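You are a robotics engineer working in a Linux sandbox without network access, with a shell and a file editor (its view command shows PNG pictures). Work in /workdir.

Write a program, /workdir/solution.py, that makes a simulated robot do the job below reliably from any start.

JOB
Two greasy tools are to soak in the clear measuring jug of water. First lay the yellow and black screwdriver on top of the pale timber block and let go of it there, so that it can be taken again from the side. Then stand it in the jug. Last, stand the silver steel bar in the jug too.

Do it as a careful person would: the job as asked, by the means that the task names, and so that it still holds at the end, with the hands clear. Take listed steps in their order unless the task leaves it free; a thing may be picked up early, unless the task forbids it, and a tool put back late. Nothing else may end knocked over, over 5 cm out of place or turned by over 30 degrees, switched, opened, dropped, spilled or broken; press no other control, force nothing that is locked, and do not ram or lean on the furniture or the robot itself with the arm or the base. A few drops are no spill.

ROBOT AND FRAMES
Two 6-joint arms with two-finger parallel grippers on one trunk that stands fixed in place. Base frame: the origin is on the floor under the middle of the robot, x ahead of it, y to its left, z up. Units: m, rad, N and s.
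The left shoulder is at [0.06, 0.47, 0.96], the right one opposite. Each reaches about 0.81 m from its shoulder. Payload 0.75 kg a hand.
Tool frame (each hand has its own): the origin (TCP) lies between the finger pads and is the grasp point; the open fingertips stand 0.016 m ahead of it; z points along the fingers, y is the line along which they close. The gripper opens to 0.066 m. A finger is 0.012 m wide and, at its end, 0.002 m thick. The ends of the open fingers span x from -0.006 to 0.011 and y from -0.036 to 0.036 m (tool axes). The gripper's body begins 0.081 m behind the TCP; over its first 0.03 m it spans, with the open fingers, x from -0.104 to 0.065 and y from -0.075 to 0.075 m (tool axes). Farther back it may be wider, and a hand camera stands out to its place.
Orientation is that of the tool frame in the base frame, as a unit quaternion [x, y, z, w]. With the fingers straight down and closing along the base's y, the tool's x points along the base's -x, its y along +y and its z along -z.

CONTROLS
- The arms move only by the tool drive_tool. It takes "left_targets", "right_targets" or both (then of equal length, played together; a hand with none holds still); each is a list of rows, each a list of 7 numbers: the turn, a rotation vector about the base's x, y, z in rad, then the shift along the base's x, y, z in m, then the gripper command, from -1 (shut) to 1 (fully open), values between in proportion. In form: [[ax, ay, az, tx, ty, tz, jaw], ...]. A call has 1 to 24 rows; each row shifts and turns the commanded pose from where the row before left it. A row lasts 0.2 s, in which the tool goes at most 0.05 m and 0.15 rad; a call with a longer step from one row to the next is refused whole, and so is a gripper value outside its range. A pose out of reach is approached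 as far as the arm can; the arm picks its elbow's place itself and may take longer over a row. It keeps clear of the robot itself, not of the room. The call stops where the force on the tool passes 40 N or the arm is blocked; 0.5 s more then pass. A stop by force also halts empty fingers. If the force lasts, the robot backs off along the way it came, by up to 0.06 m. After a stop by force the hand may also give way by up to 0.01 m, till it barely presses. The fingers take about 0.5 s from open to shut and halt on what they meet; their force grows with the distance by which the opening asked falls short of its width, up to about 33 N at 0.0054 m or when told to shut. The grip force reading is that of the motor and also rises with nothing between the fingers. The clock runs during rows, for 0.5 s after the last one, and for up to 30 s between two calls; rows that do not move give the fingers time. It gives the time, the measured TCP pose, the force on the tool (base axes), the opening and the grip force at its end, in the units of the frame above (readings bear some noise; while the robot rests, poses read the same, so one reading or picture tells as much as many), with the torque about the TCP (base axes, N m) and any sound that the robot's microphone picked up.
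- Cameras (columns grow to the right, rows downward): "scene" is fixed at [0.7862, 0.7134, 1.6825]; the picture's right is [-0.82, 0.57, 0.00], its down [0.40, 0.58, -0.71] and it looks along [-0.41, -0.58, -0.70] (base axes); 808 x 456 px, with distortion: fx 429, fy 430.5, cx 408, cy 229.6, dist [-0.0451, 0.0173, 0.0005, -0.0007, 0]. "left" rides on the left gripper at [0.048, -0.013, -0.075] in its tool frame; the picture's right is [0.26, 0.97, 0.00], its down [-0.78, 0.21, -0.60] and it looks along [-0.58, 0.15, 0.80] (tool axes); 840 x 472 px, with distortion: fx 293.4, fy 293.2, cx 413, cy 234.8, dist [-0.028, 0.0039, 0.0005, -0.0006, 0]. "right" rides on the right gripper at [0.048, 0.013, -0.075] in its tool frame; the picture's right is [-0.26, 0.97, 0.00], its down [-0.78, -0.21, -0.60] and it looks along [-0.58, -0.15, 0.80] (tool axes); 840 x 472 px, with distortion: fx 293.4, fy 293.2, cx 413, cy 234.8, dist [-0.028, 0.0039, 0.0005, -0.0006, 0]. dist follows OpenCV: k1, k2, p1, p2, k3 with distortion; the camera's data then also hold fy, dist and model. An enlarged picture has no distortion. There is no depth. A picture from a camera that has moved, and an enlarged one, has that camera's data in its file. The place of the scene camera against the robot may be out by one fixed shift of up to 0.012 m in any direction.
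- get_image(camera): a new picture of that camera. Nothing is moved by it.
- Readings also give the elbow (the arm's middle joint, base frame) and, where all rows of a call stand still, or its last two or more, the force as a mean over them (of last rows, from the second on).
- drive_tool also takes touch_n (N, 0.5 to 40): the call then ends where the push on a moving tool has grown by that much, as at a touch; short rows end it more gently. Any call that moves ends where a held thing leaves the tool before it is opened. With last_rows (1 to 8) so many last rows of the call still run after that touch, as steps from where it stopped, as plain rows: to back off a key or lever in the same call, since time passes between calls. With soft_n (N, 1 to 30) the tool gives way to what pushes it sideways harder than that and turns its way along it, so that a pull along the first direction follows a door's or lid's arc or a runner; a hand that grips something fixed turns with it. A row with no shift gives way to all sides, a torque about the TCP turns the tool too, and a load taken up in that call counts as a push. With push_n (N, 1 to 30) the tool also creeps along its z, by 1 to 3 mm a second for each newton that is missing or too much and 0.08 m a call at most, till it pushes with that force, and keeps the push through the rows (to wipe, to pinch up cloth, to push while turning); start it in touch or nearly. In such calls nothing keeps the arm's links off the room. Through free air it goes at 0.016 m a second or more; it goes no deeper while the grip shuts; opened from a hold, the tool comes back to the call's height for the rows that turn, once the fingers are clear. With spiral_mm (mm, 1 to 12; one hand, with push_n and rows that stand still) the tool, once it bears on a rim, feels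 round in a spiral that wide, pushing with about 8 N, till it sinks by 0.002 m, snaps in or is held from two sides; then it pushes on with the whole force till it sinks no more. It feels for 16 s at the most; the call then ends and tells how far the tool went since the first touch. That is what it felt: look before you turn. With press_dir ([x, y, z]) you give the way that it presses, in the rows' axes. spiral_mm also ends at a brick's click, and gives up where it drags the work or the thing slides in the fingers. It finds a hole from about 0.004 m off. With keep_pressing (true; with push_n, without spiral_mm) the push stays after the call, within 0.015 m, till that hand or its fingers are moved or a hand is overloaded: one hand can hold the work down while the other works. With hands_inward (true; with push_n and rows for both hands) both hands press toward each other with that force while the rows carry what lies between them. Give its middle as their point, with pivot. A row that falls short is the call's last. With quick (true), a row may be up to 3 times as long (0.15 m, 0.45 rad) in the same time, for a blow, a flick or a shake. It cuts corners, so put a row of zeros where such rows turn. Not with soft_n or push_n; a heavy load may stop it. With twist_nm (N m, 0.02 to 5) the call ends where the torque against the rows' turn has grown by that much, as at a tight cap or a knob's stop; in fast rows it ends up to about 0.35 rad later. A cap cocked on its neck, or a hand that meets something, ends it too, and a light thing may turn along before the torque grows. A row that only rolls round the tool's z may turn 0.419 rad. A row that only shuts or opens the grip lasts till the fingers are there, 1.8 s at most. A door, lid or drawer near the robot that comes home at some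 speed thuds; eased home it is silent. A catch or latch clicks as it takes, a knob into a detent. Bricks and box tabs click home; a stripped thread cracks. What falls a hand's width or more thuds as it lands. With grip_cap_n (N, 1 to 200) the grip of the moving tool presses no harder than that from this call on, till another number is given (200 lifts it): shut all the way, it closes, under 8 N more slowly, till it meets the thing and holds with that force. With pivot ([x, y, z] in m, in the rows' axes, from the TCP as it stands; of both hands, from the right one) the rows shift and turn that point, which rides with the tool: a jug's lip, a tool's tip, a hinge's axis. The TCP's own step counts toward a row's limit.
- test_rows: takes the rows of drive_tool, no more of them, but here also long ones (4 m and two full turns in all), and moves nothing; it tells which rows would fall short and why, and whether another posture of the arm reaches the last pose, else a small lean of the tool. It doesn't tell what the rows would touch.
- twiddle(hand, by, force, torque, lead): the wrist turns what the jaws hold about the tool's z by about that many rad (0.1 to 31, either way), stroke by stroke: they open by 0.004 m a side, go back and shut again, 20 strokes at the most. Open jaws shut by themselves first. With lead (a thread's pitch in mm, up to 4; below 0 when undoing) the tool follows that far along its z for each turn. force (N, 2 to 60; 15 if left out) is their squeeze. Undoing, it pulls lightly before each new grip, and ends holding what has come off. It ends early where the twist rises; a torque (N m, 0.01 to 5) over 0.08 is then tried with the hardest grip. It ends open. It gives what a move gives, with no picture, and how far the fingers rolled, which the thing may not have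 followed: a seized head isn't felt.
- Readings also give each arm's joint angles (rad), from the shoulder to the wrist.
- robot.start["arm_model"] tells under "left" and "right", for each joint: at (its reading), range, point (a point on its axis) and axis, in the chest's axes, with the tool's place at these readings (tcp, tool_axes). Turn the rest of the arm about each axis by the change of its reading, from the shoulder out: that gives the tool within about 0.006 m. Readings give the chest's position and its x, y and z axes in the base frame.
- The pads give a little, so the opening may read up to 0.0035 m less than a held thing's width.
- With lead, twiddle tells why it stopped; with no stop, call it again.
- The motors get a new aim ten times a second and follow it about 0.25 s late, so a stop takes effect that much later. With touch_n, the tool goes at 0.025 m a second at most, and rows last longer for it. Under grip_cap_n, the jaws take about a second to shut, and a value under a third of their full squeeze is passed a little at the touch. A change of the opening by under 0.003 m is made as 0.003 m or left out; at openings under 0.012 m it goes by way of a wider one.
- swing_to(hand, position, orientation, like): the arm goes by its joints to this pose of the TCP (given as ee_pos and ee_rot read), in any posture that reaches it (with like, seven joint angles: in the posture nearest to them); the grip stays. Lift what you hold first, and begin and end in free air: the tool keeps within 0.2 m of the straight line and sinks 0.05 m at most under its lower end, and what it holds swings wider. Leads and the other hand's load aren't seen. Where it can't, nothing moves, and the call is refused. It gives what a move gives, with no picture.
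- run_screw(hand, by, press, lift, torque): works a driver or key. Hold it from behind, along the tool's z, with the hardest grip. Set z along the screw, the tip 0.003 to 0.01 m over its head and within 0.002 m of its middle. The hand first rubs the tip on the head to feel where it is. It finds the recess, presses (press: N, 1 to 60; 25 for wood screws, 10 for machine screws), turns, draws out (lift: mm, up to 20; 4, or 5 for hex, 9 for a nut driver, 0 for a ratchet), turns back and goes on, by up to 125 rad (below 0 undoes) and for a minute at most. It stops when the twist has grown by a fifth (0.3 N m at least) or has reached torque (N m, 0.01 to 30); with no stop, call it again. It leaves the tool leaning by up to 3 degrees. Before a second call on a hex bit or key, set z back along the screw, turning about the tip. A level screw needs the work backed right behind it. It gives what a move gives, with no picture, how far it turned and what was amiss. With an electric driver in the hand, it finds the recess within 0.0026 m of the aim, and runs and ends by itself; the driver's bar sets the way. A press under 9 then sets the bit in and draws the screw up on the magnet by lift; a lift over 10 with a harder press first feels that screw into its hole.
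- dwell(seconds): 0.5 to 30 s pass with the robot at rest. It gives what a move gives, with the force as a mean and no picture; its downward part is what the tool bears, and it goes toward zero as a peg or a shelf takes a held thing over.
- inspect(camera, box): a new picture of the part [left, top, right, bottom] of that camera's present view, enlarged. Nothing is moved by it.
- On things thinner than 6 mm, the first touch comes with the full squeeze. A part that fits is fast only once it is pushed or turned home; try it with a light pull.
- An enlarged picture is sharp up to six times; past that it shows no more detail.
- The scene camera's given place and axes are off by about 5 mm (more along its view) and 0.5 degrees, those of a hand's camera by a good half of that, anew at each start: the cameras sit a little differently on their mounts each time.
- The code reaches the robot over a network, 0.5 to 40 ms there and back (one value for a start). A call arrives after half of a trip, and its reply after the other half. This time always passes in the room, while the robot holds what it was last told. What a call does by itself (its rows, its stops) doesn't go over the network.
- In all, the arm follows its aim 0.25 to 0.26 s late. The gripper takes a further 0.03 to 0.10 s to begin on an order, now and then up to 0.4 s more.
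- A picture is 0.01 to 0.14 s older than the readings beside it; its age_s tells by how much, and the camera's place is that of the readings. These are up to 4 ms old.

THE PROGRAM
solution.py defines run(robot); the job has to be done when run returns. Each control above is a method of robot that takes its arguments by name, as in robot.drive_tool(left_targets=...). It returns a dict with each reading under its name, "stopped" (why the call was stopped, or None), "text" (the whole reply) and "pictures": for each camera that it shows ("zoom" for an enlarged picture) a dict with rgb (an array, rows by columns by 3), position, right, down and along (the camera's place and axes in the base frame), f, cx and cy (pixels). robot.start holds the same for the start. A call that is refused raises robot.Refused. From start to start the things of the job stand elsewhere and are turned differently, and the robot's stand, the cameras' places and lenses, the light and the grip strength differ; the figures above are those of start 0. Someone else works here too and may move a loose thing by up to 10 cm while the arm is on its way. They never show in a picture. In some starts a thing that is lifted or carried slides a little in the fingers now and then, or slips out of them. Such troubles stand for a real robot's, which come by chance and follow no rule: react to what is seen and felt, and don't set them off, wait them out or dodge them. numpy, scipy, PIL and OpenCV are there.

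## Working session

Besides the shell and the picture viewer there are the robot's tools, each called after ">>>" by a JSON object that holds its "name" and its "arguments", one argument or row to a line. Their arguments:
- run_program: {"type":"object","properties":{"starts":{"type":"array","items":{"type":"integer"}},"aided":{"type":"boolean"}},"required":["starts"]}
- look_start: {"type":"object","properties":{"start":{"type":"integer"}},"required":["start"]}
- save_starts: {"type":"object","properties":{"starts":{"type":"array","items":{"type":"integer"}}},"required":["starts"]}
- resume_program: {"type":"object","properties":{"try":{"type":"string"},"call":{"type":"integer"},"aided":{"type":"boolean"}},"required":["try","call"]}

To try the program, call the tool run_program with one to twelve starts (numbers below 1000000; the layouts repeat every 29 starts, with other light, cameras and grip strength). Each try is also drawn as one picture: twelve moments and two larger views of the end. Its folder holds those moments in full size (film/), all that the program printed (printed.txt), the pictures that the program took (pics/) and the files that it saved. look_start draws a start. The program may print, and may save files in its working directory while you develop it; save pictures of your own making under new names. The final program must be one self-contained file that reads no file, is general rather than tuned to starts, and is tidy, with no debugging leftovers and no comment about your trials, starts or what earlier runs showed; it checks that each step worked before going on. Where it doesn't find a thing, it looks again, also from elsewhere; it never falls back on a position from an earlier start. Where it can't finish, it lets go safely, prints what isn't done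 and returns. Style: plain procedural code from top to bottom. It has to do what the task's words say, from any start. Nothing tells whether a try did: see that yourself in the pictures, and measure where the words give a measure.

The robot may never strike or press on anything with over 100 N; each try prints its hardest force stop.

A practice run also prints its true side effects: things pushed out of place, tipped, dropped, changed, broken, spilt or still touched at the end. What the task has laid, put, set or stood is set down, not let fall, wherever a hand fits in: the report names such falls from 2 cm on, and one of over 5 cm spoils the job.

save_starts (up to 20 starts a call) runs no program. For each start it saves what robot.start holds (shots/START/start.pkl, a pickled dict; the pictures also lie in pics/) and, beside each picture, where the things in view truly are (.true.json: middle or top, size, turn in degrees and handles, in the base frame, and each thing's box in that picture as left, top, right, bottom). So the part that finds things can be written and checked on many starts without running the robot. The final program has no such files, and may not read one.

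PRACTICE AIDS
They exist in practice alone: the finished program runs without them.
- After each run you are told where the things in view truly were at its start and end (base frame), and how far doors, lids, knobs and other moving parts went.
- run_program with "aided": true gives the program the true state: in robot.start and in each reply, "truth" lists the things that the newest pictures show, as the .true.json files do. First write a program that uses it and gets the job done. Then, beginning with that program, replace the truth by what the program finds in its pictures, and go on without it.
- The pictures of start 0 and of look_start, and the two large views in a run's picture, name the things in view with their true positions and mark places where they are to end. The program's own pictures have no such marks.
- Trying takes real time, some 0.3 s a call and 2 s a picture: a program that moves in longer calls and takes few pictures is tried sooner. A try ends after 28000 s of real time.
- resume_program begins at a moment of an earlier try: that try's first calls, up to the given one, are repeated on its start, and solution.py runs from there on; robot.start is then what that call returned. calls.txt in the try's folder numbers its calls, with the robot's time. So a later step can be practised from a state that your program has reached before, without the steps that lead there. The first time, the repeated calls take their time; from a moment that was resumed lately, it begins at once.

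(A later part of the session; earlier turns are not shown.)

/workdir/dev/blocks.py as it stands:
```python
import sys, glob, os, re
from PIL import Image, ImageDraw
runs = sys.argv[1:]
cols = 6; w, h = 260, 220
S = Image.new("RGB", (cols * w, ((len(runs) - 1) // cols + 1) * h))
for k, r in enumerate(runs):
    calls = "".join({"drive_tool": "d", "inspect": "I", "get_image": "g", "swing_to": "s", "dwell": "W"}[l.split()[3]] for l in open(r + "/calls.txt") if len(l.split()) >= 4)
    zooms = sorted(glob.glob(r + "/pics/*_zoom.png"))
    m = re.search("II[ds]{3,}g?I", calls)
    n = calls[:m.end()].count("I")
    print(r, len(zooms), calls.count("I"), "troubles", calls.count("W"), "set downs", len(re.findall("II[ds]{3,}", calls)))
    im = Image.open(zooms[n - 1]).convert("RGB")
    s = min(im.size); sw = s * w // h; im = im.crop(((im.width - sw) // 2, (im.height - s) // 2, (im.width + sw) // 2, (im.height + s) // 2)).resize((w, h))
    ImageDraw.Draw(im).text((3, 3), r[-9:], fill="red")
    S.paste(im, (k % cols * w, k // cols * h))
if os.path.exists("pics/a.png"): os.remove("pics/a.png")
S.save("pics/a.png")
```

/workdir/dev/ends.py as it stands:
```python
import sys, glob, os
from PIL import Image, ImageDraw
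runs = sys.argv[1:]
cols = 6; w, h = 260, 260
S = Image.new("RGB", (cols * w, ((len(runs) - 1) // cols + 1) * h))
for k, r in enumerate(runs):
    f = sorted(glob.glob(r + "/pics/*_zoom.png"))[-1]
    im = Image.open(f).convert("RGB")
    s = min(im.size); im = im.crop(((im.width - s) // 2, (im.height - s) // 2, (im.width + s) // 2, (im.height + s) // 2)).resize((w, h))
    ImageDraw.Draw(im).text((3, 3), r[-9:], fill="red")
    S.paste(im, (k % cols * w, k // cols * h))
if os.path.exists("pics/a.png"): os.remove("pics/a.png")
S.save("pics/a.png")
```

>>> {"name": "run_program", "arguments": {
  "starts": [2001,2002,2003,2004,2005,2006,2007,2008,2009,2010,2011,2012]
}}

```text
start 2001: the program ran to its end; ended at 443 s after 216 calls; force stops 0; side effects: none; picture: runs/039_start2001/film.png
truly, at the start (base frame, m): cross screwdriver middle [0.505, 0.441, 0.875], turned -62.0 degrees; small pale timber block middle [0.353, 0.15, 0.92], turned -97.0 degrees; measuring jug middle [0.54, -0.005, 0.932], turned 74.0 degrees; extension bar middle [0.423, -0.23, 0.869], turned 161.0 degrees; jog button middle [0.582, 0.236, 0.929], slid to -0.0 (shut 0.0, open 0.004); counter zero button middle [0.582, 0.194, 0.929], slid to -0.0 (shut 0.0, open 0.004); conveyor stop button middle [0.582, 0.278, 0.929], slid to -0.0 (shut 0.0, open 0.004); line main switch middle [0.588, 0.142, 0.932], turned to 90.0 degrees (shut 0.0, open 90.0); conveyor start button middle [0.582, 0.32, 0.929], slid to -0.0 (shut 0.0, open 0.004)
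truly, at the end (base frame, m): cross screwdriver middle [0.534, -0.027, 0.952], turned 71.0 degrees; small pale timber block middle [0.353, 0.15, 0.92], turned -97.0 degrees; measuring jug middle [0.54, -0.005, 0.932], turned 75.0 degrees; extension bar middle [0.536, -0.002, 0.929], turned -16.0 degrees; conveyor start button middle [0.582, 0.32, 0.929], slid to -0.0 (shut 0.0, open 0.004); conveyor stop button middle [0.582, 0.278, 0.929], slid to -0.0 (shut 0.0, open 0.004)
truly, parts that move: jog button slides from 0 (shut) to 4 (open) mm: -0 at the start, -0 to -0 on the way, -0 at the end; counter zero button slides from 0 (shut) to 4 (open) mm: -0 at the start, -0 to -0 on the way, -0 at the end; conveyor stop button slides from 0 (shut) to 4 (open) mm: -0 at the start, -0 to -0 on the way, -0 at the end; line main switch turns from 0 (shut) to 90 (open) degrees: 90 at the start, 90 to 90 on the way, 90 at the end; conveyor start button slides from 0 (shut) to 4 (open) mm: -0 at the start, -0 to -0 on the way, -0 at the end; speed dial turns from 0 (shut) to 100 (open) degrees: 50 at the start, 50 to 50 on the way, 50 at the end; conveyor emergency stop slides from 0 (shut) to 8 (open) mm: 0 at the start, 0 to 0 on the way, 0 at the end; loading table right drawer slides from 0 (shut) to 340 (open) mm: 0 at the start, 0 to 0 on the way, 0 at the end
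Trying again: the bar is no longer where it was.

start 2002: the program ran to its end; ended at 337 s after 170 calls; force stops 0; side effects: none; picture: runs/039_start2002/film.png
truly, at the start (base frame, m): cross screwdriver middle [0.38, 0.422, 0.875], turned -164.0 degrees; small pale timber block middle [0.34, 0.08, 0.92], turned -90.0 degrees; measuring jug middle [0.508, -0.045, 0.932], turned 110.0 degrees; extension bar middle [0.308, -0.148, 0.869], turned 82.0 degrees; conveyor stop button middle [0.582, 0.228, 0.929], slid to -0.0 (shut 0.0, open 0.004); jog button middle [0.582, 0.186, 0.929], slid to -0.0 (shut 0.0, open 0.004); conveyor start button middle [0.582, 0.27, 0.929], slid to -0.0 (shut 0.0, open 0.004); counter zero button middle [0.582, 0.144, 0.929], slid to -0.0 (shut 0.0, open 0.004); line main switch middle [0.588, 0.092, 0.932], turned to 90.0 degrees (shut 0.0, open 90.0)
truly, at the end (base frame, m): cross screwdriver middle [0.509, -0.06, 0.954], turned 30.0 degrees; small pale timber block middle [0.34, 0.08, 0.92], turned -90.0 degrees; measuring jug middle [0.508, -0.045, 0.932], turned 110.0 degrees; extension bar middle [0.527, -0.046, 0.93], turned -60.0 degrees; conveyor start button middle [0.582, 0.27, 0.929], slid to -0.0 (shut 0.0, open 0.004)
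truly, parts that move: conveyor stop button slides from 0 (shut) to 4 (open) mm: -0 at the start, -0 to -0 on the way, -0 at the end; jog button slides from 0 (shut) to 4 (open) mm: -0 at the start, -0 to -0 on the way, -0 at the end; conveyor start button slides from 0 (shut) to 4 (open) mm: -0 at the start, -0 to -0 on the way, -0 at the end; counter zero button slides from 0 (shut) to 4 (open) mm: -0 at the start, -0 to -0 on the way, -0 at the end; line main switch turns from 0 (shut) to 90 (open) degrees: 90 at the start, 90 to 90 on the way, 90 at the end; loading table right drawer slides from 0 (shut) to 340 (open) mm: 0 at the start, 0 to 0 on the way, 0 at the end; conveyor emergency stop slides from 0 (shut) to 8 (open) mm: 0 at the start, 0 to 0 on the way, 0 at the end; syringe plunger slides from 0 (shut) to 66 (open) mm: -0 at the start, -0 to -0 on the way, -0 at the end
Trying again: the screwdriver is no longer where it was.

start 2003: the program ran to its end; ended at 318 s after 156 calls; force stops 0; side effects: none; picture: runs/039_start2003/film.png
truly, at the start (base frame, m): cross screwdriver middle [0.351, 0.388, 0.875], turned 71.0 degrees; small pale timber block middle [0.319, 0.128, 0.92], turned 156.0 degrees; measuring jug middle [0.569, -0.155, 0.932], turned -116.0 degrees; extension bar middle [0.268, -0.247, 0.869], turned 62.0 degrees; conveyor start button middle [0.532, 0.27, 0.929], slid to -0.0 (shut 0.0, open 0.004); conveyor stop button middle [0.532, 0.228, 0.929], slid to -0.0 (shut 0.0, open 0.004); jog button middle [0.532, 0.186, 0.929], slid to -0.0 (shut 0.0, open 0.004); syringe plunger middle [0.63, 0.572, 0.876], slid to -0.0 (shut 0.0, open 0.066)
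truly, at the end (base frame, m): cross screwdriver middle [0.571, -0.139, 0.954], turned -86.0 degrees; small pale timber block middle [0.319, 0.128, 0.92], turned 156.0 degrees; measuring jug middle [0.57, -0.155, 0.932], turned -116.0 degrees; extension bar middle [0.594, -0.134, 0.931], turned -80.0 degrees; conveyor start button middle [0.532, 0.27, 0.929], slid to -0.0 (shut 0.0, open 0.004); conveyor stop button middle [0.532, 0.228, 0.929], slid to -0.0 (shut 0.0, open 0.004)
truly, parts that move: conveyor start button slides from 0 (shut) to 4 (open) mm: -0 at the start, -0 to -0 on the way, -0 at the end; conveyor stop button slides from 0 (shut) to 4 (open) mm: -0 at the start, -0 to -0 on the way, -0 at the end; jog button slides from 0 (shut) to 4 (open) mm: -0 at the start, -0 to -0 on the way, -0 at the end; syringe plunger slides from 0 (shut) to 66 (open) mm: -0 at the start, -0 to -0 on the way, -0 at the end; counter zero button slides from 0 (shut) to 4 (open) mm: -0 at the start, -0 to -0 on the way, -0 at the end; speed dial turns from 0 (shut) to 100 (open) degrees: 50 at the start, 50 to 50 on the way, 50 at the end; line main switch turns from 0 (shut) to 90 (open) degrees: 90 at the start, 90 to 90 on the way, 90 at the end; conveyor emergency stop slides from 0 (shut) to 8 (open) mm: 0 at the start, 0 to 0 on the way, 0 at the end

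start 2004: the program ran to its end; ended at 451 s after 218 calls; force stops 0; side effects: none; picture: runs/039_start2004/film.png
truly, at the start (base frame, m): cross screwdriver middle [0.558, 0.274, 0.875], turned -106.0 degrees; small pale timber block middle [0.373, 0.068, 0.92], turned 68.0 degrees; measuring jug middle [0.596, -0.147, 0.932], turned 38.0 degrees; extension bar middle [0.328, -0.202, 0.869], turned -75.0 degrees
truly, at the end (base frame, m): cross screwdriver middle [0.573, -0.137, 0.962], turned -63.0 degrees; small pale timber block middle [0.373, 0.068, 0.92], turned 68.0 degrees; measuring jug middle [0.597, -0.147, 0.932], turned 38.0 degrees; extension bar middle [0.599, -0.153, 0.934], turned -126.0 degrees
truly, parts that move: conveyor start button slides from 0 (shut) to 4 (open) mm: -0 at the start, -0 to -0 on the way, -0 at the end; conveyor stop button slides from 0 (shut) to 4 (open) mm: -0 at the start, -0 to -0 on the way, -0 at the end; jog button slides from 0 (shut) to 4 (open) mm: -0 at the start, -0 to -0 on the way, -0 at the end; counter zero button slides from 0 (shut) to 4 (open) mm: -0 at the start, -0 to -0 on the way, -0 at the end; line main switch turns from 0 (shut) to 90 (open) degrees: 90 at the start, 90 to 90 on the way, 90 at the end; loading table right drawer slides from 0 (shut) to 340 (open) mm: 0 at the start, 0 to 0 on the way, 0 at the end; speed dial turns from 0 (shut) to 100 (open) degrees: 50 at the start, 50 to 50 on the way, 50 at the end; conveyor emergency stop slides from 0 (shut) to 8 (open) mm: 0 at the start, 0 to 0 on the way, 0 at the end
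Trying again: the screwdriver slipped out of the fingers.

start 2005: the program ran to its end; ended at 398 s after 184 calls; force stops 0; side effects: none; picture: runs/039_start2005/film.png
truly, at the start (base frame, m): cross screwdriver middle [0.494, 0.426, 0.875], turned -125.0 degrees; small pale timber block middle [0.313, 0.047, 0.92], turned 100.0 degrees; measuring jug middle [0.538, -0.048, 0.932], turned 58.0 degrees; extension bar middle [0.482, -0.189, 0.869], turned -179.0 degrees; line main switch middle [0.588, 0.142, 0.932], turned to 90.0 degrees (shut 0.0, open 90.0); counter zero button middle [0.582, 0.194, 0.929], slid to -0.0 (shut 0.0, open 0.004); jog button middle [0.582, 0.236, 0.929], slid to -0.0 (shut 0.0, open 0.004); conveyor stop button middle [0.582, 0.278, 0.929], slid to -0.0 (shut 0.0, open 0.004)
truly, at the end (base frame, m): cross screwdriver middle [0.524, -0.064, 0.952], turned 45.0 degrees; small pale timber block middle [0.313, 0.047, 0.92], turned 100.0 degrees; measuring jug middle [0.538, -0.048, 0.932], turned 58.0 degrees; extension bar middle [0.536, -0.05, 0.93], turned 161.0 degrees; conveyor start button middle [0.582, 0.32, 0.929], slid to -0.0 (shut 0.0, open 0.004); conveyor stop button middle [0.582, 0.278, 0.929], slid to -0.0 (shut 0.0, open 0.004)
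truly, parts that move: line main switch turns from 0 (shut) to 90 (open) degrees: 90 at the start, 90 to 90 on the way, 90 at the end; counter zero button slides from 0 (shut) to 4 (open) mm: -0 at the start, -0 to -0 on the way, -0 at the end; jog button slides from 0 (shut) to 4 (open) mm: -0 at the start, -0 to -0 on the way, -0 at the end; conveyor stop button slides from 0 (shut) to 4 (open) mm: -0 at the start, -0 to -0 on the way, -0 at the end; conveyor start button slides from 0 (shut) to 4 (open) mm: -0 at the start, -0 to -0 on the way, -0 at the end; speed dial turns from 0 (shut) to 100 (open) degrees: 50 at the start, 50 to 50 on the way, 50 at the end; loading table right drawer slides from 0 (shut) to 340 (open) mm: 0 at the start, 0 to 0 on the way, 0 at the end; conveyor emergency stop slides from 0 (shut) to 8 (open) mm: 0 at the start, 0 to 0 on the way, 0 at the end

start 2006: the program ran to its end; ended at 334 s after 151 calls; force stops 0; side effects: none; picture: runs/039_start2006/film.png
truly, at the start (base frame, m): cross screwdriver middle [0.42, 0.439, 0.875], turned -24.0 degrees; small pale timber block middle [0.301, 0.043, 0.92], turned -90.0 degrees; measuring jug middle [0.492, -0.018, 0.932], turned 15.0 degrees; extension bar middle [0.276, -0.277, 0.869], turned 164.0 degrees; counter zero button middle [0.532, 0.144, 0.929], slid to -0.0 (shut 0.0, open 0.004); jog button middle [0.532, 0.186, 0.929], slid to -0.0 (shut 0.0, open 0.004); line main switch middle [0.538, 0.092, 0.932], turned to 90.0 degrees (shut 0.0, open 90.0); conveyor stop button middle [0.532, 0.228, 0.929], slid to -0.0 (shut 0.0, open 0.004); conveyor start button middle [0.532, 0.27, 0.929], slid to -0.0 (shut 0.0, open 0.004); speed dial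 middle [0.617, 0.16, 0.933], turned to 50.0 degrees (shut 0.0, open 100.0); conveyor emergency stop middle [0.63, 0.092, 0.951], slid to 0.0 (shut 0.0, open 0.008)
truly, at the end (base frame, m): cross screwdriver middle [0.503, -0.035, 0.964], turned 148.0 degrees; small pale timber block middle [0.301, 0.043, 0.92], turned -90.0 degrees; measuring jug middle [0.492, -0.018, 0.932], turned 15.0 degrees; extension bar middle [0.488, 0.003, 0.938], turned -136.0 degrees; conveyor start button middle [0.532, 0.27, 0.929], slid to -0.0 (shut 0.0, open 0.004); syringe plunger middle [0.63, 0.572, 0.876], slid to -0.0 (shut 0.0, open 0.066); conveyor stop button middle [0.532, 0.228, 0.929], slid to -0.0 (shut 0.0, open 0.004); syringe plunger middle [0.633, 0.603, 0.876], slid to -0.0 (shut 0.0, open 0.066); syringe middle [0.651, 0.571, 0.875], turned -98.0 degrees
truly, parts that move: counter zero button slides from 0 (shut) to 4 (open) mm: -0 at the start, -0 to -0 on the way, -0 at the end; jog button slides from 0 (shut) to 4 (open) mm: -0 at the start, -0 to -0 on the way, -0 at the end; line main switch turns from 0 (shut) to 90 (open) degrees: 90 at the start, 90 to 90 on the way, 90 at the end; conveyor stop button slides from 0 (shut) to 4 (open) mm: -0 at the start, -0 to -0 on the way, -0 at the end; conveyor start button slides from 0 (shut) to 4 (open) mm: -0 at the start, -0 to -0 on the way, -0 at the end; speed dial turns from 0 (shut) to 100 (open) degrees: 50 at the start, 50 to 50 on the way, 50 at the end; conveyor emergency stop slides from 0 (shut) to 8 (open) mm: 0 at the start, 0 to 0 on the way, 0 at the end; syringe plunger slides from 0 (shut) to 66 (open) mm: -0 at the start, -0 to -0 on the way, -0 at the end

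start 2007: the program ran to its end; ended at 354 s after 167 calls; force stops 0; side effects: none; picture: runs/039_start2007/film.png
truly, at the start (base frame, m): cross screwdriver middle [0.368, 0.228, 0.875], turned -171.0 degrees; small pale timber block middle [0.331, 0.075, 0.92], turned 5.0 degrees; measuring jug middle [0.581, -0.203, 0.932], turned 81.0 degrees; extension bar middle [0.302, -0.283, 0.869], turned 127.0 degrees; line main switch middle [0.538, 0.042, 0.932], turned to 90.0 degrees (shut 0.0, open 90.0); conveyor start button middle [0.532, 0.22, 0.929], slid to -0.0 (shut 0.0, open 0.004); counter zero button middle [0.532, 0.094, 0.929], slid to -0.0 (shut 0.0, open 0.004)
truly, at the end (base frame, m): cross screwdriver middle [0.571, -0.22, 0.953], turned -16.0 degrees; small pale timber block middle [0.331, 0.075, 0.92], turned 5.0 degrees; measuring jug middle [0.581, -0.203, 0.932], turned 81.0 degrees; extension bar middle [0.611, -0.219, 0.939], turned 144.0 degrees; syringe plunger middle [0.63, 0.521, 0.876], slid to -0.0 (shut 0.0, open 0.066); syringe plunger middle [0.633, 0.553, 0.876], slid to -0.0 (shut 0.0, open 0.066)
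truly, parts that move: line main switch turns from 0 (shut) to 90 (open) degrees: 90 at the start, 90 to 90 on the way, 90 at the end; conveyor start button slides from 0 (shut) to 4 (open) mm: -0 at the start, -0 to -0 on the way, -0 at the end; counter zero button slides from 0 (shut) to 4 (open) mm: -0 at the start, -0 to -0 on the way, -0 at the end; syringe plunger slides from 0 (shut) to 66 (open) mm: -0 at the start, -0 to -0 on the way, -0 at the end; conveyor stop button slides from 0 (shut) to 4 (open) mm: -0 at the start, -0 to -0 on the way, -0 at the end; jog button slides from 0 (shut) to 4 (open) mm: -0 at the start, -0 to -0 on the way, -0 at the end; speed dial turns from 0 (shut) to 100 (open) degrees: 50 at the start, 50 to 50 on the way, 50 at the end; conveyor emergency stop slides from 0 (shut) to 8 (open) mm: 0 at the start, 0 to 0 on the way, 0 at the end
Trying again: the screwdriver is no longer where it was.

start 2008: the program ran to its end; ended at 322 s after 150 calls; force stops 0; side effects: none; picture: runs/039_start2008/film.png
truly, at the start (base frame, m): cross screwdriver middle [0.426, 0.346, 0.875], turned 112.0 degrees; small pale timber block middle [0.302, 0.102, 0.92], turned 6.0 degrees; measuring jug middle [0.407, -0.137, 0.932], turned -59.0 degrees; extension bar middle [0.308, -0.294, 0.869], turned -6.0 degrees; jog button middle [0.532, 0.136, 0.929], slid to -0.0 (shut 0.0, open 0.004); counter zero button middle [0.532, 0.094, 0.929], slid to -0.0 (shut 0.0, open 0.004); conveyor stop button middle [0.532, 0.178, 0.929], slid to -0.0 (shut 0.0, open 0.004); conveyor start button middle [0.532, 0.22, 0.929], slid to -0.0 (shut 0.0, open 0.004); line main switch middle [0.538, 0.042, 0.932], turned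 to 90.0 degrees (shut 0.0, open 90.0); speed dial middle [0.617, 0.11, 0.933], turned to 50.0 degrees (shut 0.0, open 100.0)
truly, at the end (base frame, m): cross screwdriver middle [0.395, -0.115, 0.951], turned -57.0 degrees; small pale timber block middle [0.302, 0.102, 0.92], turned 6.0 degrees; measuring jug middle [0.407, -0.136, 0.932], turned -59.0 degrees; extension bar middle [0.403, -0.134, 0.929], turned -165.0 degrees; syringe plunger middle [0.633, 0.553, 0.876], slid to -0.0 (shut 0.0, open 0.066); syringe plunger middle [0.636, 0.581, 0.876], slid to -0.0 (shut 0.0, open 0.066)
truly, parts that move: jog button slides from 0 (shut) to 4 (open) mm: -0 at the start, -0 to -0 on the way, -0 at the end; counter zero button slides from 0 (shut) to 4 (open) mm: -0 at the start, -0 to -0 on the way, -0 at the end; conveyor stop button slides from 0 (shut) to 4 (open) mm: -0 at the start, -0 to -0 on the way, -0 at the end; conveyor start button slides from 0 (shut) to 4 (open) mm: -0 at the start, -0 to -0 on the way, -0 at the end; line main switch turns from 0 (shut) to 90 (open) degrees: 90 at the start, 90 to 90 on the way, 90 at the end; speed dial turns from 0 (shut) to 100 (open) degrees: 50 at the start, 50 to 50 on the way, 50 at the end; syringe plunger slides from 0 (shut) to 66 (open) mm: -0 at the start, -0 to -0 on the way, -0 at the end; loading table right drawer slides from 0 (shut) to 340 (open) mm: 0 at the start, 0 to 0 on the way, 0 at the end

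start 2009: the program ran to its end; ended at 343 s after 151 calls; force stops 0; side effects: none; picture: runs/039_start2009/film.png
truly, at the start (base frame, m): cross screwdriver middle [0.524, 0.447, 0.875], turned -59.0 degrees; small pale timber block middle [0.297, 0.105, 0.92], turned 92.0 degrees; measuring jug middle [0.531, -0.017, 0.932], turned -72.0 degrees; extension bar middle [0.307, -0.15, 0.869], turned 126.0 degrees; counter zero button middle [0.582, 0.194, 0.929], slid to -0.0 (shut 0.0, open 0.004); jog button middle [0.582, 0.236, 0.929], slid to -0.0 (shut 0.0, open 0.004); conveyor stop button middle [0.582, 0.278, 0.929], slid to -0.0 (shut 0.0, open 0.004); line main switch middle [0.588, 0.142, 0.932], turned to 90.0 degrees (shut 0.0, open 90.0); conveyor start button middle [0.582, 0.32, 0.929], slid to -0.0 (shut 0.0, open 0.004)
truly, at the end (base frame, m): cross screwdriver middle [0.524, -0.007, 0.954], turned 54.0 degrees; small pale timber block middle [0.297, 0.105, 0.92], turned 92.0 degrees; measuring jug middle [0.531, -0.017, 0.932], turned -72.0 degrees; extension bar middle [0.543, 0.012, 0.931], turned 144.0 degrees; conveyor start button middle [0.582, 0.32, 0.929], slid to -0.0 (shut 0.0, open 0.004); conveyor stop button middle [0.582, 0.278, 0.929], slid to -0.0 (shut 0.0, open 0.004)
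truly, parts that move: counter zero button slides from 0 (shut) to 4 (open) mm: -0 at the start, -0 to -0 on the way, -0 at the end; jog button slides from 0 (shut) to 4 (open) mm: -0 at the start, -0 to -0 on the way, -0 at the end; conveyor stop button slides from 0 (shut) to 4 (open) mm: -0 at the start, -0 to -0 on the way, -0 at the end; line main switch turns from 0 (shut) to 90 (open) degrees: 90 at the start, 90 to 90 on the way, 90 at the end; conveyor start button slides from 0 (shut) to 4 (open) mm: -0 at the start, -0 to -0 on the way, -0 at the end; loading table right drawer slides from 0 (shut) to 340 (open) mm: 0 at the start, 0 to 0 on the way, 0 at the end; conveyor emergency stop slides from 0 (shut) to 8 (open) mm: 0 at the start, 0 to 0 on the way, 0 at the end; syringe plunger slides from 0 (shut) to 66 (open) mm: -0 at the start, -0 to -0 on the way, -0 at the end

start 2010: the program ran to its end; ended at 319 s after 156 calls; force stops 0; side effects: none; picture: runs/039_start2010/film.png
truly, at the start (base frame, m): cross screwdriver middle [0.33, 0.314, 0.875], turned 73.0 degrees; small pale timber block middle [0.263, -0.022, 0.92], turned -93.0 degrees; measuring jug middle [0.441, -0.048, 0.932], turned 92.0 degrees; extension bar middle [0.414, -0.328, 0.869], turned -53.0 degrees; line main switch middle [0.538, 0.042, 0.932], turned to 90.0 degrees (shut 0.0, open 90.0); conveyor start button middle [0.532, 0.22, 0.929], slid to -0.0 (shut 0.0, open 0.004); counter zero button middle [0.532, 0.094, 0.929], slid to -0.0 (shut 0.0, open 0.004)
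truly, at the end (base frame, m): cross screwdriver middle [0.433, -0.051, 0.951], turned -7.0 degrees; small pale timber block middle [0.263, -0.022, 0.92], turned -93.0 degrees; measuring jug middle [0.442, -0.048, 0.932], turned 92.0 degrees; extension bar middle [0.462, -0.057, 0.931], turned -80.0 degrees; syringe plunger middle [0.63, 0.521, 0.876], slid to -0.0 (shut 0.0, open 0.066); syringe plunger middle [0.633, 0.553, 0.876], slid to -0.0 (shut 0.0, open 0.066)
truly, parts that move: line main switch turns from 0 (shut) to 90 (open) degrees: 90 at the start, 90 to 90 on the way, 90 at the end; conveyor start button slides from 0 (shut) to 4 (open) mm: -0 at the start, -0 to -0 on the way, -0 at the end; counter zero button slides from 0 (shut) to 4 (open) mm: -0 at the start, -0 to -0 on the way, -0 at the end; syringe plunger slides from 0 (shut) to 66 (open) mm: -0 at the start, -0 to -0 on the way, -0 at the end; conveyor stop button slides from 0 (shut) to 4 (open) mm: -0 at the start, -0 to -0 on the way, -0 at the end; jog button slides from 0 (shut) to 4 (open) mm: -0 at the start, -0 to -0 on the way, -0 at the end; speed dial turns from 0 (shut) to 100 (open) degrees: 50 at the start, 50 to 50 on the way, 50 at the end; conveyor emergency stop slides from 0 (shut) to 8 (open) mm: 0 at the start, 0 to 0 on the way, 0 at the end
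Trying again: the bar is no longer where it was.

start 2011: the program ran to its end; ended at 462 s after 243 calls; force stops 0; side effects: none; picture: runs/039_start2011/film.png
truly, at the start (base frame, m): cross screwdriver middle [0.515, 0.32, 0.875], turned -92.0 degrees; small pale timber block middle [0.338, 0.052, 0.92], turned 95.0 degrees; measuring jug middle [0.564, -0.127, 0.932], turned 6.0 degrees; extension bar middle [0.541, -0.265, 0.869], turned 21.0 degrees; counter zero button middle [0.582, 0.144, 0.929], slid to -0.0 (shut 0.0, open 0.004); line main switch middle [0.588, 0.092, 0.932], turned to 90.0 degrees (shut 0.0, open 90.0); jog button middle [0.582, 0.186, 0.929], slid to -0.0 (shut 0.0, open 0.004); conveyor stop button middle [0.582, 0.228, 0.929], slid to -0.0 (shut 0.0, open 0.004); conveyor start button middle [0.582, 0.27, 0.929], slid to -0.0 (shut 0.0, open 0.004)
truly, at the end (base frame, m): cross screwdriver middle [0.529, -0.1, 0.963], turned -32.0 degrees; small pale timber block middle [0.338, 0.052, 0.92], turned 95.0 degrees; measuring jug middle [0.564, -0.127, 0.932], turned 6.0 degrees; extension bar middle [0.57, -0.123, 0.936], turned -135.0 degrees
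truly, parts that move: counter zero button slides from 0 (shut) to 4 (open) mm: -0 at the start, -0 to -0 on the way, -0 at the end; line main switch turns from 0 (shut) to 90 (open) degrees: 90 at the start, 90 to 90 on the way, 90 at the end; jog button slides from 0 (shut) to 4 (open) mm: -0 at the start, -0 to -0 on the way, -0 at the end; conveyor stop button slides from 0 (shut) to 4 (open) mm: -0 at the start, -0 to -0 on the way, -0 at the end; conveyor start button slides from 0 (shut) to 4 (open) mm: -0 at the start, -0 to -0 on the way, -0 at the end; speed dial turns from 0 (shut) to 100 (open) degrees: 50 at the start, 50 to 50 on the way, 50 at the end; loading table right drawer slides from 0 (shut) to 340 (open) mm: 0 at the start, 0 to 0 on the way, 0 at the end; conveyor emergency stop slides from 0 (shut) to 8 (open) mm: 0 at the start, 0 to 0 on the way, 0 at the end
Trying again: the screwdriver slipped out of the fingers.
Trying again: the bar is no longer where it was.
Trying again: the bar slipped out of the fingers.

start 2012: the program ran to its end; ended at 318 s after 147 calls; force stops 0; side effects: none; picture: runs/039_start2012/film.png
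truly, at the start (base frame, m): cross screwdriver middle [0.37, 0.417, 0.875], turned -113.0 degrees; small pale timber block middle [0.31, 0.194, 0.92], turned -21.0 degrees; measuring jug middle [0.495, -0.029, 0.932], turned -155.0 degrees; extension bar middle [0.35, -0.254, 0.869], turned -27.0 degrees; counter zero button middle [0.532, 0.194, 0.929], slid to -0.0 (shut 0.0, open 0.004); jog button middle [0.532, 0.236, 0.929], slid to -0.0 (shut 0.0, open 0.004); line main switch middle [0.538, 0.142, 0.932], turned to 90.0 degrees (shut 0.0, open 90.0); conveyor stop button middle [0.532, 0.278, 0.929], slid to -0.0 (shut 0.0, open 0.004); conveyor start button middle [0.532, 0.32, 0.929], slid to -0.0 (shut 0.0, open 0.004); speed dial middle [0.617, 0.21, 0.933], turned to 50.0 degrees (shut 0.0, open 100.0); conveyor emergency stop middle [0.63, 0.142, 0.951], slid to 0.0 (shut 0.0, open 0.008)
truly, at the end (base frame, m): cross screwdriver middle [0.503, -0.022, 0.954], turned 43.0 degrees; small pale timber block middle [0.31, 0.194, 0.92], turned -22.0 degrees; measuring jug middle [0.495, -0.029, 0.932], turned -155.0 degrees; extension bar middle [0.515, -0.037, 0.927], turned 44.0 degrees; conveyor start button middle [0.532, 0.32, 0.929], slid to -0.0 (shut 0.0, open 0.004); conveyor stop button middle [0.532, 0.278, 0.929], slid to -0.0 (shut 0.0, open 0.004); jog button middle [0.532, 0.236, 0.929], slid to -0.0 (shut 0.0, open 0.004)
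truly, parts that move: counter zero button slides from 0 (shut) to 4 (open) mm: -0 at the start, -0 to -0 on the way, -0 at the end; jog button slides from 0 (shut) to 4 (open) mm: -0 at the start, -0 to -0 on the way, -0 at the end; line main switch turns from 0 (shut) to 90 (open) degrees: 90 at the start, 90 to 90 on the way, 90 at the end; conveyor stop button slides from 0 (shut) to 4 (open) mm: -0 at the start, -0 to -0 on the way, -0 at the end; conveyor start button slides from 0 (shut) to 4 (open) mm: -0 at the start, -0 to -0 on the way, -0 at the end; speed dial turns from 0 (shut) to 100 (open) degrees: 50 at the start, 50 to 50 on the way, 50 at the end; conveyor emergency stop slides from 0 (shut) to 8 (open) mm: 0 at the start, 0 to 0 on the way, 0 at the end; loading table right drawer slides from 0 (shut) to 340 (open) mm: 0 at the start, 0 to 0 on the way, 0 at the end
```

```bash
cd /workdir && python dev/ends.py runs/039_* && cp pics/a.png pics/ends039.png && python dev/blocks.py runs/039_* && cp pics/a.png pics/blocks039.png
```

```text
runs/039_start2001 48 48 troubles 1 set downs 4
runs/039_start2002 32 32 troubles 1 set downs 3
runs/039_start2003 23 23 troubles 0 set downs 3
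runs/039_start2004 37 37 troubles 1 set downs 4
runs/039_start2005 29 29 troubles 0 set downs 4
runs/039_start2006 22 22 troubles 0 set downs 3
runs/039_start2007 25 25 troubles 1 set downs 3
runs/039_start2008 22 22 troubles 0 set downs 3
runs/039_start2009 24 24 troubles 0 set downs 3
runs/039_start2010 25 25 troubles 1 set downs 3
runs/039_start2011 52 52 troubles 3 set downs 3
runs/039_start2012 23 23 troubles 0 set downs 3
```

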